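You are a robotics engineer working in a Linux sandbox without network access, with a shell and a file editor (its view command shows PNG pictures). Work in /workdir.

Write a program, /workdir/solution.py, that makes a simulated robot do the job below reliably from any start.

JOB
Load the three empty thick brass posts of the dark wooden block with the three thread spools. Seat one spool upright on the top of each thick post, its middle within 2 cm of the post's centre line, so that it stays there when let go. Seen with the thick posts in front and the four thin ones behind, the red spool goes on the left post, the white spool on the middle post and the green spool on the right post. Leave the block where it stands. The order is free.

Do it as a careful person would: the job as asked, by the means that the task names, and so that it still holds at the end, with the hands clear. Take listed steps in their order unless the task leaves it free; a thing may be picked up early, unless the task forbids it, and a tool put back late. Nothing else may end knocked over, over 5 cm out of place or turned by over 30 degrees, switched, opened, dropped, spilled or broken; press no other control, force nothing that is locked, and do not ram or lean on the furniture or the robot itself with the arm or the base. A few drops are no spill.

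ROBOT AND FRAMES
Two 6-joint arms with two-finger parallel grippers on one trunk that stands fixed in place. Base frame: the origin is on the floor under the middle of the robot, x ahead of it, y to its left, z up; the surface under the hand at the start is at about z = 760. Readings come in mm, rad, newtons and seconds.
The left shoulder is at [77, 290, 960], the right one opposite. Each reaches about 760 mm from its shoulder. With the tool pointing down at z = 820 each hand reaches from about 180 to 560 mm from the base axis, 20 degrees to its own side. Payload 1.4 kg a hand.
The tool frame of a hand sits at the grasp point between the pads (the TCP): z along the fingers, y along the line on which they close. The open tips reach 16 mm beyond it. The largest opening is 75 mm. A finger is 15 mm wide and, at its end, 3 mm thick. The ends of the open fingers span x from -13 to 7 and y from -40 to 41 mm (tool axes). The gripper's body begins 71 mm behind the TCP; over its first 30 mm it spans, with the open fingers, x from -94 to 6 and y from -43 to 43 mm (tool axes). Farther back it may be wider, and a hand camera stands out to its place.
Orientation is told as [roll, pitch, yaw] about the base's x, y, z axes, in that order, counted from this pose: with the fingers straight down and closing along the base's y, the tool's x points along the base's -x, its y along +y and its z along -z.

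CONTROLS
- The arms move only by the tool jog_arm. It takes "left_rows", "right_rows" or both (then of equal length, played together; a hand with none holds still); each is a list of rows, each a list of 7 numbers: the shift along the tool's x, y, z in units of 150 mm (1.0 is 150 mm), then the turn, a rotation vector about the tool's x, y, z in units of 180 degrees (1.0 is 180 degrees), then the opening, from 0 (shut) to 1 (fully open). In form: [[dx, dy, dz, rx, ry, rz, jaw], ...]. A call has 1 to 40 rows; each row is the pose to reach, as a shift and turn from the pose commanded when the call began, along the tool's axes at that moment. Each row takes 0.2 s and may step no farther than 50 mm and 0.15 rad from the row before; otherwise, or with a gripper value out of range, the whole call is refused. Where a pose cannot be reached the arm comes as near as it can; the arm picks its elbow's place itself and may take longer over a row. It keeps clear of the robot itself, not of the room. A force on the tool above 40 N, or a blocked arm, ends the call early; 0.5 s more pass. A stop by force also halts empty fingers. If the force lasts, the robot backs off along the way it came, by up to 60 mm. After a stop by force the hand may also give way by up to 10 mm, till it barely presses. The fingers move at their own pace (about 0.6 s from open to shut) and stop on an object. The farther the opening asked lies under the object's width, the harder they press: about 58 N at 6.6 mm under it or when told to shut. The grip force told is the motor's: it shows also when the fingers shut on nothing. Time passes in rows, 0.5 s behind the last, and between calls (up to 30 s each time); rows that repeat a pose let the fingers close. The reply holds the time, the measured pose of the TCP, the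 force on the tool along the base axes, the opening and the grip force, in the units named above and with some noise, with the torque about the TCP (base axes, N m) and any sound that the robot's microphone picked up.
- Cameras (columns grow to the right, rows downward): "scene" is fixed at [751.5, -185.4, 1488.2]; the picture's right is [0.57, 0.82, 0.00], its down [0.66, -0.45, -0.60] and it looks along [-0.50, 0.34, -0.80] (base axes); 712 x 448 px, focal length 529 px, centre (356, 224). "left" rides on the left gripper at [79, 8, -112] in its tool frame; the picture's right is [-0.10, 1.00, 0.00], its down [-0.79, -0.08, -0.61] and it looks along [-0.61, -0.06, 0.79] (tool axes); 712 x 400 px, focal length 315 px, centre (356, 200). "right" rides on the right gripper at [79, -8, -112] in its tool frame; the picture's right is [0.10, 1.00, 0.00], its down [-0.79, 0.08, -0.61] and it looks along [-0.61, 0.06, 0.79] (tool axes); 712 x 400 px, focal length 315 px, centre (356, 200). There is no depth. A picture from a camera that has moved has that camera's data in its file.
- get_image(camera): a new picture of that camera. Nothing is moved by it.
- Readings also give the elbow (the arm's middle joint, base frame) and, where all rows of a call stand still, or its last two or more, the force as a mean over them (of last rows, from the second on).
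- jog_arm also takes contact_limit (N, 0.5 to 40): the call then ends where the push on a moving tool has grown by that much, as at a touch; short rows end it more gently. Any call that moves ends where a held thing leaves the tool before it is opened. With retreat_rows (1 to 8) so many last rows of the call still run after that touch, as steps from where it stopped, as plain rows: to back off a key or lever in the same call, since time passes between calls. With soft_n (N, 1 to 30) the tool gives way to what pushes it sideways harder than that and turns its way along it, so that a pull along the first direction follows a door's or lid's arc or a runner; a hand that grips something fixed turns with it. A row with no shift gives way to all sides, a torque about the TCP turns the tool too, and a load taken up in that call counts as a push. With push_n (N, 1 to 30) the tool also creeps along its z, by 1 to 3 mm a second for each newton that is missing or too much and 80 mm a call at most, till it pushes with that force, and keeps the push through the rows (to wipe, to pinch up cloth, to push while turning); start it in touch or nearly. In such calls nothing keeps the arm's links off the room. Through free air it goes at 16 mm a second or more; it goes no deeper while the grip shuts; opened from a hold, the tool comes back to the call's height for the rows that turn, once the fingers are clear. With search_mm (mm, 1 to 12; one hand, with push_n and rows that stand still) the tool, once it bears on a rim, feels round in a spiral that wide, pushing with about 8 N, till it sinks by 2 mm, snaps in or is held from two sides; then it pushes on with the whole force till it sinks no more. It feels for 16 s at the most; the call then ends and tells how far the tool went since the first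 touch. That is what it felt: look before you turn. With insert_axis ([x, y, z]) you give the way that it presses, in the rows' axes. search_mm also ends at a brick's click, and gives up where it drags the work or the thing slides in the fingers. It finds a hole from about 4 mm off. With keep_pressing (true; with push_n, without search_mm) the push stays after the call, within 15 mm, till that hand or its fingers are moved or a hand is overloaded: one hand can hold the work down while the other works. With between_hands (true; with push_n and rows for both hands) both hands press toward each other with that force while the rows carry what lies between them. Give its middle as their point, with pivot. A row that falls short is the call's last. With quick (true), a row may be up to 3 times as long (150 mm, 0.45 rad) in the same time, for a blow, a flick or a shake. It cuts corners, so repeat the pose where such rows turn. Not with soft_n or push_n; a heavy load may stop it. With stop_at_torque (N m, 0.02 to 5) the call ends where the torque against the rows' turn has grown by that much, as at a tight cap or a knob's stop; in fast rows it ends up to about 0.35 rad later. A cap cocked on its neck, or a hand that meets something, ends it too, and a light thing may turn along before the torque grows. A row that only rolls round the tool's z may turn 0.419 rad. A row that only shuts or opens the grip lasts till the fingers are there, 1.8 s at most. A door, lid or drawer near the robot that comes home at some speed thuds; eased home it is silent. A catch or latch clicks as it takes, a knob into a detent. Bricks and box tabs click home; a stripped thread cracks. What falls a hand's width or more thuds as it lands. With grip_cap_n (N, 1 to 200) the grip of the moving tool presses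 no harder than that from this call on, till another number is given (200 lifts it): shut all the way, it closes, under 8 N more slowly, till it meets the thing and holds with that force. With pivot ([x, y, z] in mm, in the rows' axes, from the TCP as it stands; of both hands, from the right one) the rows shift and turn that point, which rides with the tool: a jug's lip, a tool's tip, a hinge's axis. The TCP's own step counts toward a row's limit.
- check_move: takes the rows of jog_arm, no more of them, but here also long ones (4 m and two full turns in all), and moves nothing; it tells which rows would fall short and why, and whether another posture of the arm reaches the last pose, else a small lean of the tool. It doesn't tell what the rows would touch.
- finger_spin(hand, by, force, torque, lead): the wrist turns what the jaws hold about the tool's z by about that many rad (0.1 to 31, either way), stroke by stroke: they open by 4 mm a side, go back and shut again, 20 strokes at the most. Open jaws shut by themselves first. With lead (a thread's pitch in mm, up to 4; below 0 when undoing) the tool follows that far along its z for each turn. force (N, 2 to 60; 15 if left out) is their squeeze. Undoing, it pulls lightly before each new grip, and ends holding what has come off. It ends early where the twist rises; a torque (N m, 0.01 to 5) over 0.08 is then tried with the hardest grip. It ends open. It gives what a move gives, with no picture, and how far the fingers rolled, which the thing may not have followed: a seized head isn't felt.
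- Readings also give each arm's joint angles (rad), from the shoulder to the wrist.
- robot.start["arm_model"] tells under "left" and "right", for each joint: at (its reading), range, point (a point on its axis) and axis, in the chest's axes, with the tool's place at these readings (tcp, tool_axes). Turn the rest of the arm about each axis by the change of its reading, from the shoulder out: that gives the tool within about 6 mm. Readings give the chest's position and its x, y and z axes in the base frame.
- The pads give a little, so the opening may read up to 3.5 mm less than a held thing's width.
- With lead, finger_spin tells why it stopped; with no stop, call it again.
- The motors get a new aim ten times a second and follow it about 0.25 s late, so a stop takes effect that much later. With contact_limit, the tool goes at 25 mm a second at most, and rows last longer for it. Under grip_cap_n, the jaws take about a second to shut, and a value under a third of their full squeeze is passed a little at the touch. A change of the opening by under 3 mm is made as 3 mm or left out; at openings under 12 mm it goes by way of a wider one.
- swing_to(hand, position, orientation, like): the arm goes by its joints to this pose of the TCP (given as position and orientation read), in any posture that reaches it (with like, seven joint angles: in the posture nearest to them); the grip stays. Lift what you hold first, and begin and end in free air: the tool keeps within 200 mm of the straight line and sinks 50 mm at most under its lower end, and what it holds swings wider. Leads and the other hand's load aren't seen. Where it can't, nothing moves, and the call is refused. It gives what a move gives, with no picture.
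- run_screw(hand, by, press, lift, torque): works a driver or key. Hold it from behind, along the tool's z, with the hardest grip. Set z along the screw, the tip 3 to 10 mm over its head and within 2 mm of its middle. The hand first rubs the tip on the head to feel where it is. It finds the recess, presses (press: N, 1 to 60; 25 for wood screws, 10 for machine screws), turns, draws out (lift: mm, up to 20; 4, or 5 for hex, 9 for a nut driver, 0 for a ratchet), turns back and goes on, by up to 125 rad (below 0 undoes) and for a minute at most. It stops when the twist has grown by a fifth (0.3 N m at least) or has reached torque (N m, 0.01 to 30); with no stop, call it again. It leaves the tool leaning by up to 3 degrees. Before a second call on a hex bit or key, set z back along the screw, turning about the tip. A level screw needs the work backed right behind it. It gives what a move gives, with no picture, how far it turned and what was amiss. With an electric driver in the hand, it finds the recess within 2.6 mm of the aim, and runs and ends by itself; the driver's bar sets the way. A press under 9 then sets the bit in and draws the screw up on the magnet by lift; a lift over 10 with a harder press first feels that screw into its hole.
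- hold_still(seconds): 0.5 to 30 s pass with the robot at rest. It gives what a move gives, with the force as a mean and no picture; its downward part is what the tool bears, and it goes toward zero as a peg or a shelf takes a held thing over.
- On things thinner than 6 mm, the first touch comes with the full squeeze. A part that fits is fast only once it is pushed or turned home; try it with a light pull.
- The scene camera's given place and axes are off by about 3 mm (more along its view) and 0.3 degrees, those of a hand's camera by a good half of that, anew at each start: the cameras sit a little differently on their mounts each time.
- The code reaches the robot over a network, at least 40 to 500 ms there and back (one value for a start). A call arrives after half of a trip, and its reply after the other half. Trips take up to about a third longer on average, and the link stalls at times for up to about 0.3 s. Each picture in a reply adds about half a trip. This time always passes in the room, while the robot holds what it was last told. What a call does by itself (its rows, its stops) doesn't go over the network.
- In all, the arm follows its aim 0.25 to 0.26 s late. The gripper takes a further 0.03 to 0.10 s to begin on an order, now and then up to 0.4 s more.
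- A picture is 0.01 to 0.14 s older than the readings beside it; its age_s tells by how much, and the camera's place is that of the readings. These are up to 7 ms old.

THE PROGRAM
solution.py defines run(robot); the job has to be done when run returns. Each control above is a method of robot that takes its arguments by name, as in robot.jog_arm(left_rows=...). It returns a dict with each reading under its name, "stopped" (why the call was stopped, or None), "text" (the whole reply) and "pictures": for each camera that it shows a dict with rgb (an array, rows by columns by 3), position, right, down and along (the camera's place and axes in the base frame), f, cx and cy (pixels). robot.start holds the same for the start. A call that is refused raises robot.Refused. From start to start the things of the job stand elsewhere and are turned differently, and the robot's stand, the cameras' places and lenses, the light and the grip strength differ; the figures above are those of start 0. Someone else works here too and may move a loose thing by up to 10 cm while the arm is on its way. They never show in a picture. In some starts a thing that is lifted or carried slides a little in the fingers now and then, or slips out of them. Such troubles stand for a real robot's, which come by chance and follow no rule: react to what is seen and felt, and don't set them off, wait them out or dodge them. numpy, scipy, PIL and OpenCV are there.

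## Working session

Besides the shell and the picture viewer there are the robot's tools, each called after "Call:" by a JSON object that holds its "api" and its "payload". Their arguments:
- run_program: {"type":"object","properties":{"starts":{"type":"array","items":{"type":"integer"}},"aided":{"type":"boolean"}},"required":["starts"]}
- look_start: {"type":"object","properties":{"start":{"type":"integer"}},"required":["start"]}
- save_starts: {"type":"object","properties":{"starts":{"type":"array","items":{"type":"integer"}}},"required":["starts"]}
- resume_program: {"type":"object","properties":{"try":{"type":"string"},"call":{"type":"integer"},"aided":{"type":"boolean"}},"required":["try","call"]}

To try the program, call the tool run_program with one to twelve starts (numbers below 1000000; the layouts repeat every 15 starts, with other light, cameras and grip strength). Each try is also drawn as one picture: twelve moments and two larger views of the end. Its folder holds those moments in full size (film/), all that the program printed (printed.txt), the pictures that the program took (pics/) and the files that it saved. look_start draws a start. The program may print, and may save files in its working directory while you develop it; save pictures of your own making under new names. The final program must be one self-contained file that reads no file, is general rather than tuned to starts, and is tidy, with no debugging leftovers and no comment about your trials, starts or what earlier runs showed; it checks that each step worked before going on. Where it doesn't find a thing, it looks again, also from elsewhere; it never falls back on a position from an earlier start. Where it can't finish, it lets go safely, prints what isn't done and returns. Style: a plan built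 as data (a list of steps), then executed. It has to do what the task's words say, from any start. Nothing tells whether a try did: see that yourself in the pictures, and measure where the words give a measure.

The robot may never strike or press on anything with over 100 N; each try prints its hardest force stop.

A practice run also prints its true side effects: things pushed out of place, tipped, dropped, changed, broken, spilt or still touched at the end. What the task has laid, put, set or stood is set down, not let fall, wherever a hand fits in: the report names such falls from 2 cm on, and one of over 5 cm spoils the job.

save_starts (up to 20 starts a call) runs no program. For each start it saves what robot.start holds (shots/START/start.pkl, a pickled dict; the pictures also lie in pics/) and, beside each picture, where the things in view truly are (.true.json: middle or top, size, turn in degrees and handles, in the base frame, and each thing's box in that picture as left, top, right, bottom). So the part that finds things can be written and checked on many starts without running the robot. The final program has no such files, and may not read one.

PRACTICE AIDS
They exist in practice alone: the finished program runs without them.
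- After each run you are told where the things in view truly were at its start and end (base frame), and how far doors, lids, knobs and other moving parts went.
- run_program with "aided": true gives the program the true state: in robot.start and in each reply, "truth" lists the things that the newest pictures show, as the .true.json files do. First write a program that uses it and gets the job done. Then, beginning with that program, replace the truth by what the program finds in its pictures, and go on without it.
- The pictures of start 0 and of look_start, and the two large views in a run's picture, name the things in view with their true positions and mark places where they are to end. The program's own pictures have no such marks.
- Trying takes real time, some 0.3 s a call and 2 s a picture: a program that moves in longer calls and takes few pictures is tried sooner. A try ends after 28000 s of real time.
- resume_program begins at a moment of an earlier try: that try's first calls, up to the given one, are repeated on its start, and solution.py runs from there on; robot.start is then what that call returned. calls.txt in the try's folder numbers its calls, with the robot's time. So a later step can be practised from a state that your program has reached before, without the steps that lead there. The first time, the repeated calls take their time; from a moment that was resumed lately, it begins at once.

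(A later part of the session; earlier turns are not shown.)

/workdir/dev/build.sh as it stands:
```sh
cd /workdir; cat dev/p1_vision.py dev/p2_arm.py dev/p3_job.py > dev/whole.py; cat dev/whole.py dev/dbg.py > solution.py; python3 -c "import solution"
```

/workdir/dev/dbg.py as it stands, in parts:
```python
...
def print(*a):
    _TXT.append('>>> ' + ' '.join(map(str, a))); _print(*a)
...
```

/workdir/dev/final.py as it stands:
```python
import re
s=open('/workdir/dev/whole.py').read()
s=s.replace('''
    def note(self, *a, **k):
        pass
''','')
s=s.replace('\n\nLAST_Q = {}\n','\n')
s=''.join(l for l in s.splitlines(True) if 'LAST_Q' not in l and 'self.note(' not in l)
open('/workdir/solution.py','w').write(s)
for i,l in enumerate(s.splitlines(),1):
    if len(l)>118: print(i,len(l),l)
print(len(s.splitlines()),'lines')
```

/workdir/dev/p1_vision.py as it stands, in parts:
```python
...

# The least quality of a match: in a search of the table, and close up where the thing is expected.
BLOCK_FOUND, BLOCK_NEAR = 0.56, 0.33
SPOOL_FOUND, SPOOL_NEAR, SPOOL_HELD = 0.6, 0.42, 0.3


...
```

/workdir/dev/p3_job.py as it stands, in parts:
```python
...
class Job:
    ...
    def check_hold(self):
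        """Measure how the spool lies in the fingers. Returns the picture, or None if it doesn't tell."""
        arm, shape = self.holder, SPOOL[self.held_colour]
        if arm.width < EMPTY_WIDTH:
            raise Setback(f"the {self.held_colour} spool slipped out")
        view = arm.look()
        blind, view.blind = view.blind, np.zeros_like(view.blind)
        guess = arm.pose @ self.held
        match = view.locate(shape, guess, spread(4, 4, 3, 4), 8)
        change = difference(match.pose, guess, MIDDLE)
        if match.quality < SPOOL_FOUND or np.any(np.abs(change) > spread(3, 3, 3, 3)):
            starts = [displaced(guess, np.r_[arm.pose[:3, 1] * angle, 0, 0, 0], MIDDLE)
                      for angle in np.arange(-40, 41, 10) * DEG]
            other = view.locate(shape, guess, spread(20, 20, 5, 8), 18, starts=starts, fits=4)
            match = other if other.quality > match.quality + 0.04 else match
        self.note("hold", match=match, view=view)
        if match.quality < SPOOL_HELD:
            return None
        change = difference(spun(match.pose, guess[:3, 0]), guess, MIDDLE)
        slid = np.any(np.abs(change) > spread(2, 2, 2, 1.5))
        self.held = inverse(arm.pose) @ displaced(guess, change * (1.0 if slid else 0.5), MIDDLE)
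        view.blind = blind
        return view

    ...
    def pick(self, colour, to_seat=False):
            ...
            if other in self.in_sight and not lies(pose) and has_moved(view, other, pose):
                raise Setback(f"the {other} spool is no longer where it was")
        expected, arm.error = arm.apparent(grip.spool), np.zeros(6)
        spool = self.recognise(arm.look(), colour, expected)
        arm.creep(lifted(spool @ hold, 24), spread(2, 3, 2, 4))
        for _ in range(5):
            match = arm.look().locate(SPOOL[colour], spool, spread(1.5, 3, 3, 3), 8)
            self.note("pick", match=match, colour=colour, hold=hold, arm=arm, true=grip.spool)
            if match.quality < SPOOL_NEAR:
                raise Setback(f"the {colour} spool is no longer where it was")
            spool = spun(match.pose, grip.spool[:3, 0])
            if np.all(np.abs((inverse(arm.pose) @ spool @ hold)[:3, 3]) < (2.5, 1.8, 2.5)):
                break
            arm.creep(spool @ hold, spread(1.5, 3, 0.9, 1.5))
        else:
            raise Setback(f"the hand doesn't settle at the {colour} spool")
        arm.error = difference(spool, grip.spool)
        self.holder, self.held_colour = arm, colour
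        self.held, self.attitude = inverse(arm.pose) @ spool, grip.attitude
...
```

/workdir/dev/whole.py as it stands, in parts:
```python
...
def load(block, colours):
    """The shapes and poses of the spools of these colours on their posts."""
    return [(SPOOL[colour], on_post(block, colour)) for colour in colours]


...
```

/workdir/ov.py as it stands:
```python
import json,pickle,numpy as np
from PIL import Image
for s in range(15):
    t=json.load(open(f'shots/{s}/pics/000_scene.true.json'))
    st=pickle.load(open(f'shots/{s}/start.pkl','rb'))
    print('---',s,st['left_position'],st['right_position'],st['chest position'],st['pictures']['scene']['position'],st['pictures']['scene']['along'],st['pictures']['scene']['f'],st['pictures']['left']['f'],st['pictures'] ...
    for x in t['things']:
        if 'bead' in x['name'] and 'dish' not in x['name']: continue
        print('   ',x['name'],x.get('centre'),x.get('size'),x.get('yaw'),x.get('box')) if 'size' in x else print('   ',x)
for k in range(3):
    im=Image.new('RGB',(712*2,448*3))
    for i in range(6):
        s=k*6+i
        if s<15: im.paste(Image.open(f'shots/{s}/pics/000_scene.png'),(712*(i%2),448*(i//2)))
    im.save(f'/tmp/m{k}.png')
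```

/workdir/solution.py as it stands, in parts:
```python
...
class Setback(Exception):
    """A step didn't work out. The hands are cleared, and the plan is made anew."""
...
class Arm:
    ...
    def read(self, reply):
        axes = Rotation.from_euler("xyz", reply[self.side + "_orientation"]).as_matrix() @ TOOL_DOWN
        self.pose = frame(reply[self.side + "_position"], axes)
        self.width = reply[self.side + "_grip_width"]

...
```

Call:
{"api": "run_program", "payload": {"starts": [214,22,15], "aided": true}}

```text
start 214: the program ran to its end; ended at 147 s after 97 calls; force stops 0; side effects: none; picture: runs/022_start214/film.png
truly, at the start (base frame, mm): thread spool middle [363.0, 82.0, 781.0], turned -103.0 degrees; stick pin stand middle [452.0, -38.0, 780.0], turned -90.0 degrees; thread spool middle [350.0, 8.0, 781.0], turned 105.0 degrees; thread spool middle [353.0, -142.0, 781.0], turned -96.0 degrees; glass bead middle [462.0, -183.0, 768.0], turned -90.0 degrees; glass bead middle [464.0, -170.0, 770.0], turned 11.0 degrees; glass bead middle [463.0, -152.0, 768.0], turned -90.0 degrees; glass bead middle [473.0, -160.0, 770.0], turned 69.0 degrees; glass bead middle [477.0, -202.0, 770.0], turned -55.0 degrees; bead dish middle [475.0, -175.0, 770.0], turned -90.0 degrees; glass bead middle [481.0, -189.0, 768.0], turned -90.0 degrees; glass bead middle [484.0, -167.0, 768.0], turned -90.0 degrees; glass bead middle [481.0, -148.0, 768.0], turned -90.0 degrees; glass bead middle [494.0, -189.0, 770.0], turned 38.0 degrees; glass bead middle [497.0, -166.0, 770.0], turned -82.0 degrees; glass bead middle [492.0, -154.0, 768.0], turned -90.0 degrees
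truly, at the end (base frame, mm): thread spool middle [440.0, 4.0, 817.0], turned -104.0 degrees; stick pin stand middle [452.0, -38.0, 780.0], turned -90.0 degrees; thread spool middle [441.0, -38.0, 817.0], turned 95.0 degrees; thread spool middle [442.0, -79.0, 817.0], turned -89.0 degrees; spray bottle trigger middle [382.0, 508.0, 985.0], turned to -0.0 degrees (shut 0.0, open 20.0); sponge middle [350.0, 400.0, 776.0]; rubber stamp middle [445.0, 171.0, 774.0], turned -87.0 degrees; glass bead middle [462.0, -183.0, 768.0], turned -90.0 degrees; tassel chain middle [461.0, -397.0, 764.0], turned to 0.0 degrees (shut 0.0, open 75.0); tassel chain middle [457.0, -406.0, 764.0], turned to 0.0 degrees (shut 0.0, open 75.0); spray bottle middle [400.0, 540.0, 895.0], turned 60.0 degrees; glass bead middle [477.0, -202.0, 770.0], turned -55.0 degrees; card blank middle [488.0, -295.0, 760.0], turned -88.0 degrees; glass bead middle [464.0, -170.0, 770.0], turned 11.0 degrees; tassel chain middle [459.0, -415.0, 764.0], turned to 0.0 degrees (shut 0.0, open 75.0); tassel chain middle [455.0, -426.0, 764.0], turned to 0.0 degrees (shut 0.0, open 75.0)
truly, parts that move: tassel chain turns from 0 (shut) to 75 (open) degrees: 0 at the start, 0 to 0 on the way, 0 at the end; tassel chain turns from 0 (shut) to 75 (open) degrees: 0 at the start, 0 to 0 on the way, 0 at the end; tassel chain turns from 0 (shut) to 75 (open) degrees: 0 at the start, 0 to 0 on the way, 0 at the end; tassel chain turns from 0 (shut) to 75 (open) degrees: 0 at the start, 0 to 0 on the way, 0 at the end; tassel chain turns from 0 (shut) to 75 (open) degrees: 0 at the start, 0 to 0 on the way, 0 at the end; tassel pack lid turns from 0 (shut) to 168 (open) degrees: -0 at the start, -0 to -0 on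 the way, -0 at the end; tassel chain turns from 0 (shut) to 75 (open) degrees: 0 at the start, 0 to 0 on the way, 0 at the end; spray bottle trigger turns from 0 (shut) to 20 (open) degrees: -0 at the start, -0 to -0 on the way, -0 at the end
All three spools are seated.

start 22: the program ran to its end; ended at 191 s after 114 calls; force stops 0; side effects: none; picture: runs/022_start22/film.png
truly, at the start (base frame, mm): thread spool middle [331.0, 91.0, 781.0], turned -115.0 degrees; stick pin stand middle [452.0, 12.0, 780.0], turned -90.0 degrees; thread spool middle [346.0, 23.0, 781.0], turned -78.0 degrees; thread spool middle [355.0, -54.0, 781.0], turned -150.0 degrees; rubber stamp middle [445.0, 221.0, 774.0], turned -87.0 degrees; rubber stamp middle [449.0, 173.0, 774.0], turned -98.0 degrees; rubber stamp middle [445.0, 125.0, 774.0], turned -84.0 degrees; card blank middle [565.0, 190.0, 760.0], turned -94.0 degrees; leaf charm middle [544.0, 82.0, 765.0], turned -151.0 degrees; sponge middle [350.0, 450.0, 776.0]; flower charm middle [537.0, 52.0, 766.0], turned -61.0 degrees; charm dish middle [555.0, 62.0, 770.0], turned -90.0 degrees; pin clutch middle [493.0, -4.0, 763.0], turned -90.0 degrees; glass bead middle [463.0, -102.0, 768.0], turned -90.0 degrees; glass bead middle [464.0, -120.0, 770.0], turned 11.0 degrees; glass bead middle [462.0, -133.0, 768.0], turned -90.0 degrees
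truly, at the end (base frame, mm): thread spool middle [441.0, 54.0, 817.0], turned -121.0 degrees; stick pin stand middle [452.0, 12.0, 780.0], turned -90.0 degrees; thread spool middle [442.0, 11.0, 817.0], turned -96.0 degrees; thread spool middle [441.0, -30.0, 817.0], turned -151.0 degrees; sponge middle [350.0, 450.0, 776.0]; rubber stamp middle [445.0, 221.0, 774.0], turned -87.0 degrees; spray bottle trigger middle [382.0, 558.0, 985.0], turned to -0.0 degrees (shut 0.0, open 20.0); tassel chain middle [457.0, -356.0, 764.0], turned to 0.0 degrees (shut 0.0, open 75.0); tassel chain middle [461.0, -347.0, 764.0], turned to 0.0 degrees (shut 0.0, open 75.0); rubber stamp middle [449.0, 173.0, 774.0], turned -98.0 degrees; tassel chain middle [459.0, -365.0, 764.0], turned to 0.0 degrees (shut 0.0, open 75.0); tassel chain middle [455.0, -376.0, 764.0], turned to 0.0 degrees (shut 0.0, open 75.0); tassel chain middle [457.0, -385.0, 764.0], turned to 0.0 degrees (shut 0.0, open 75.0); tassel chain middle [458.0, -395.0, 764.0], turned to 0.0 degrees (shut 0.0, open 75.0); tassel chain middle [476.0, -357.0, 764.0], turned to 0.0 degrees (shut 0.0, open 75.0); tassel chain middle [455.0, -404.0, 764.0], turned to 0.0 degrees (shut 0.0, open 75.0)
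truly, parts that move: tassel chain turns from 0 (shut) to 75 (open) degrees: 0 at the start, 0 to 0 on the way, 0 at the end; tassel chain turns from 0 (shut) to 75 (open) degrees: 0 at the start, 0 to 0 on the way, 0 at the end; tassel chain turns from 0 (shut) to 75 (open) degrees: 0 at the start, 0 to 0 on the way, 0 at the end; tassel chain turns from 0 (shut) to 75 (open) degrees: 0 at the start, 0 to 0 on the way, 0 at the end; tassel chain turns from 0 (shut) to 75 (open) degrees: 0 at the start, 0 to 0 on the way, 0 at the end; tassel chain turns from 0 (shut) to 75 (open) degrees: 0 at the start, 0 to 0 on the way, 0 at the end; tassel chain turns from 0 (shut) to 75 (open) degrees: 0 at the start, 0 to 0 on the way, 0 at the end; tassel chain turns from 0 (shut) to 75 (open) degrees: 0 at the start, 0 to 0 on the way, 0 at the end
Setback: the white spool is no longer where it was.
Setback: the white spool is no longer where it was.
All three spools are seated.

start 15: the program ran to its end; ended at 110 s after 84 calls; force stops 0; side effects: none; picture: runs/022_start15/film.png
truly, at the start (base frame, mm): thread spool middle [436.0, 167.0, 781.0], turned 50.0 degrees; stick pin stand middle [533.0, 17.0, 780.0], turned -85.0 degrees; thread spool middle [434.0, 58.0, 781.0], turned 52.0 degrees; thread spool middle [428.0, -6.0, 781.0], turned -31.0 degrees; spray bottle middle [500.0, 590.0, 895.0], turned 60.0 degrees; sponge middle [450.0, 450.0, 776.0]; glass bead middle [563.0, -102.0, 768.0], turned -90.0 degrees; glass bead middle [564.0, -120.0, 770.0], turned 11.0 degrees; glass bead middle [562.0, -133.0, 768.0], turned -90.0 degrees; glass bead middle [573.0, -110.0, 770.0], turned 69.0 degrees; bead dish middle [575.0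, -125.0, 770.0], turned -90.0 degrees; glass bead middle [581.0, -98.0, 768.0], turned -90.0 degrees; glass bead middle [577.0, -152.0, 770.0], turned -55.0 degrees; glass bead middle [581.0, -139.0, 768.0], turned -90.0 degrees; glass bead middle [584.0, -117.0, 768.0], turned -90.0 degrees; glass bead middle [592.0, -104.0, 768.0], turned -90.0 degrees
truly, at the end (base frame, mm): thread spool middle [520.0, 58.0, 817.0], turned 56.0 degrees; stick pin stand middle [533.0, 17.0, 780.0], turned -85.0 degrees; thread spool middle [522.0, 16.0, 817.0], turned 73.0 degrees; thread spool middle [526.0, -26.0, 817.0], turned -23.0 degrees; sponge middle [450.0, 450.0, 776.0]; spray bottle trigger middle [482.0, 558.0, 985.0], turned to -0.0 degrees (shut 0.0, open 20.0); rubber stamp middle [545.0, 221.0, 774.0], turned -87.0 degrees; rubber stamp middle [549.0, 173.0, 774.0], turned -98.0 degrees; tassel chain middle [557.0, -356.0, 764.0], turned to 0.0 degrees (shut 0.0, open 75.0); tassel chain middle [561.0, -347.0, 764.0], turned to 0.0 degrees (shut 0.0, open 75.0); tassel chain middle [555.0, -376.0, 764.0], turned to 0.0 degrees (shut 0.0, open 75.0); tassel chain middle [559.0, -365.0, 764.0], turned to 0.0 degrees (shut 0.0, open 75.0); tassel chain middle [557.0, -385.0, 764.0], turned to 0.0 degrees (shut 0.0, open 75.0); tassel chain middle [555.0, -404.0, 764.0], turned to 0.0 degrees (shut 0.0, open 75.0); tassel chain middle [558.0, -395.0, 764.0], turned to 0.0 degrees (shut 0.0, open 75.0); clasp swivel middle [521.0, -471.0, 761.0], turned to 0.0 degrees (shut 0.0, open 360.0)
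truly, parts that move: tassel pack lid turns from 0 (shut) to 168 (open) degrees: -0 at the start, -0 to -0 on the way, -0 at the end; tassel chain turns from 0 (shut) to 75 (open) degrees: 0 at the start, 0 to 0 on the way, 0 at the end; tassel chain turns from 0 (shut) to 75 (open) degrees: 0 at the start, 0 to 0 on the way, 0 at the end; tassel chain turns from 0 (shut) to 75 (open) degrees: 0 at the start, 0 to 0 on the way, 0 at the end; tassel chain turns from 0 (shut) to 75 (open) degrees: 0 at the start, 0 to 0 on the way, 0 at the end; tassel chain turns from 0 (shut) to 75 (open) degrees: 0 at the start, 0 to 0 on the way, 0 at the end; spray bottle trigger turns from 0 (shut) to 20 (open) degrees: -0 at the start, -0 to -0 on the way, -0 at the end; tassel chain turns from 0 (shut) to 75 (open) degrees: 0 at the start, 0 to 0 on the way, 0 at the end
All three spools are seated.
```

```bash
cd /workdir; for r in runs/022_start*; do echo "${r#*start} $(ls $r/pics | grep png | grep -v ^000 | sed 's/.*_\(.\).*/\1/' | tr -d '\n')"; done; grep -E "survey" runs/022_start214/notes.txt | cut -c1-190; echo; head -18 runs/022_start22/notes.txt | cut -c1-200; ls runs/022_start22/pics | grep png | sed -n '4,18p' | tr '\n' ' '
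```

```text
15 sslllllllllsslllllllllssrrrrrrrrrrs
214 sssrrrrrrrrrssslllllllllsssrrrrrrrrrss
22 ssssrrrssllllllllllsslllllllllssrrrrrrrrrs
  3 t  4.4 survey bl[0.41, 0.39] [] 
  6 t 13.2 survey bl[0.7, 0.44] sg0.27 sw0.23 sr0.24 gr0.87 wh0.89 re0.81 [] green[ 357. -148.  781.] white[353.   3. 781.] red[366.  77. 781.] block [455.4 -43.1 760. ]
 32 t 50.4 survey sw0.16 la0.27 bl[0.35] [] 
 35 t 59.7 survey la0.68 sg0.3 sw0.93 sr0.2 gr0.87 re0.81 ['w'] green[ 357. -148.  781.] red[366.  77. 781.] block [455.4 -43.1 760.1]
 63 t 93.6 survey sr0.2 la0.18 sw0.21 bl[0.38, 0.36] [] 
 66 t103.2 survey la0.66 sg0.29 sw0.91 sr0.85 gr0.87 ['w', 'r'] green[ 357. -148.  781.] block [455.7 -43.1 760.1]
 94 t137.7 survey sg0.07 la0.16 sw0.08 sr0.03 bl[0.48, 0.4] [] 
 97 t147.4 survey la0.6 sg0.82 sw0.92 sr0.85 ['r', 'w', 'g']  block [455.7 -43.1 760.1]

  3 t  4.5 survey bl[0.65, 0.45] sr0.29 sg0.16 sw0.18 re0.79 gr0.84 wh0.81 [] red[332.  99. 781.] green[356. -46. 781.] white[347.  29. 781.] block [452.6  18.6 760. ]
>>> Setback: the white spool is no longer where it was.
  7 t 25.9 survey mo(0.1, np.float64(19.7)) la0.65 sr0.29 sg0.15 sw0.22 re0.85 gr0.84 wh0.9 [] red[332.  99. 781.] green[356. -46. 781.] white[404.  66. 782.] block [452.6  18.6 760. ]
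 10 t 40.2 near q0.77 white=white [0.62, 0.49, 0.46]
 13 t 44.7 pick q0.73 white right miss [-1.8 -1.  22.7] err [  3.4 -12.2  -0.6]
 15 t 46.8 pick q0.41 white right miss [-0.4 -0.1 -0.1] err [  4.  -11.8  -0.8]
>>> Setback: the white spool is no longer where it was.
 17 t 51.9 survey mo(0.8, np.float64(0.1)) la0.65 sr0.29 sg0.15 sw0.21 re0.86 gr0.84 wh0.9 [] red[332.  99. 781.] green[356. -46. 781.] white[404.  66. 781.] block [452.7  18.6 760. ]
 20 t 63.7 near q0.85 white=white [0.65, 0.55, 0.53]
 23 t 68.2 pick q0.81 white left miss [ 0.2 -1.1 23.4] err [ 1.4 -8.3 -1.5]
 28 t 73.1 pick q0.44 white left miss [ 2.7  0.  -0.8] err [-0.2 -8.1 -0.8]
 31 t 77.2 hold q0.72 w25.0 mid [-1.5 -1.9  0.2] lean [-0.9  0.5]
 33 t 80.2 hold q0.67 w25.0 mid [-2.1 -2.1  0.4] lean [-1.   0.8]
 33 t 80.2 seat q0.76 hovering foot [-19.8  11.5  28.7] lean [-0.6  0.4] TRUE[-20.6  12.3  28.4]t0
 36 t 84.0 hold q0.71 w25.0 mid [-2.4 -2.   0.3] lean [-1.2  0.9]
 36 t 84.0 seat q0.72 aligning foot [ 2.6 -1.6 11.1] lean [-0.9  1.7] TRUE[ 2.4 -0.7 10.4]t1
 41 t 88.8 hold q0.68 w25.0 mid [-2.2 -2.1  0.3] lean [-1.  1.]
 41 t 88.8 seat q0.70 aligning foot [2.9 0.1 5.6] lean [-0.1  0.7] TRUE[3.4 0.3 5.4]t1
003_scene.png 006_scene.png 008_scene.png 011_scene.png 012_right.png 015_right.png 018_right.png 021_scene.png 024_scene.png 025_left.png 028_left.png 034_left.png 038_left.png 040_left.png 044_left.png 
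```

```bash
cd /workdir; python3 dev/ov.py runs/022_start22 pics/m.png 15 28; python3 - <<'E'
import pickle,glob,numpy as np
Q={}
for f in sorted(glob.glob('/workdir/runs/0[12]*/log.pkl')):
    if int(f.split('/')[3][:3])<11: continue
    L=[e for e in pickle.load(open(f,'rb')) if e['tag']!='play']
    for e in L:
        if e['q'] is not None: Q.setdefault((e['tag'],e['colour']),[]).append(e['q'])
for k in sorted(Q): print(k,len(Q[k]),np.round(np.sort(Q[k])[:7],2),np.round(np.median(Q[k]),2))
E
```

```text
('hold', 'green') 153 [0.41 0.42 0.44 0.45 0.46 0.46 0.46] 0.56
('hold', 'red') 184 [0.38 0.46 0.53 0.53 0.54 0.55 0.56] 0.67
('hold', 'white') 174 [0.41 0.41 0.49 0.5  0.51 0.51 0.52] 0.67
('near', 'green') 40 [0.06 0.5  0.5  0.53 0.53 0.54 0.54] 0.8
('near', 'red') 58 [0.04 0.07 0.32 0.63 0.65 0.68 0.68] 0.8
('near', 'white') 59 [0.05 0.07 0.07 0.11 0.24 0.25 0.25] 0.8
('pick', 'green') 83 [0.63 0.64 0.64 0.66 0.66 0.66 0.66] 0.78
('pick', 'red') 139 [0.21 0.61 0.64 0.64 0.65 0.65 0.65] 0.78
('pick', 'white') 129 [0.06 0.16 0.41 0.44 0.52 0.52 0.53] 0.77
('seat', 'green') 120 [0.39 0.4  0.4  0.4  0.41 0.42 0.43] 0.53
('seat', 'red') 129 [0.36 0.41 0.41 0.42 0.42 0.43 0.44] 0.55
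('seat', 'white') 127 [0.55 0.55 0.55 0.56 0.56 0.56 0.57] 0.66
```

View /workdir/pics/m.png

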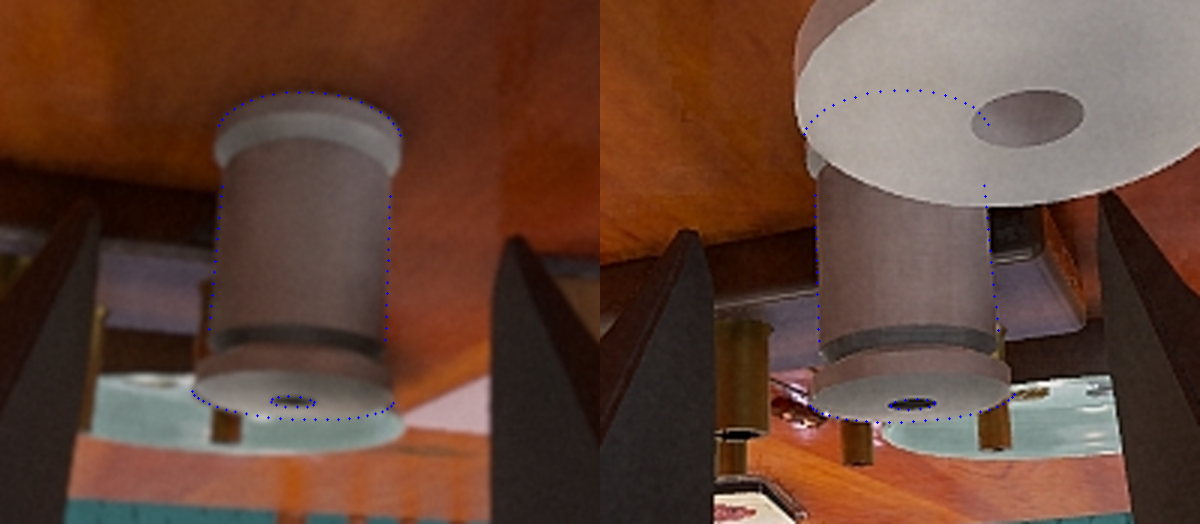

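```bash
cd /workdir; python3 - <<'E'
def edit(p,a,b):
    s=open(p).read(); assert s.count(a)==1,a; open(p,'w').write(s.replace(a,b))
edit('dev/p1_vision.py','''# The least quality of a match: in a search of the table, and close up where the thing is expected.
BLOCK_FOUND, BLOCK_NEAR = 0.56, 0.33
SPOOL_FOUND, SPOOL_NEAR, SPOOL_HELD = 0.6, 0.42, 0.3
''','''# The least quality of a match: in a search of the table, where the thing is expected, and while
# it is followed from one close picture to the next.
BLOCK_FOUND, BLOCK_NEAR = 0.56, 0.31
SPOOL_FOUND, SPOOL_NEAR, SPOOL_FOLLOWED = 0.6, 0.42, 0.3
''')
edit('dev/p3_job.py','SPOOL_HELD','SPOOL_FOLLOWED')
edit('dev/p3_job.py','''            if match.quality < SPOOL_NEAR:
                raise Setback(f"the {colour} spool is no longer where it was")
''','''            if match.quality < SPOOL_FOLLOWED:
                raise Setback(f"the hand has lost sight of the {colour} spool")
''')
E
sh dev/build.sh; python3 dev/final.py; cp solution.py dev/final_v2.py; python3 -c "import solution"; grep -n -E "LAST_Q|note\(|truth|SABOTAGE|pickle" solution.py
```

```text
1273 lines
```

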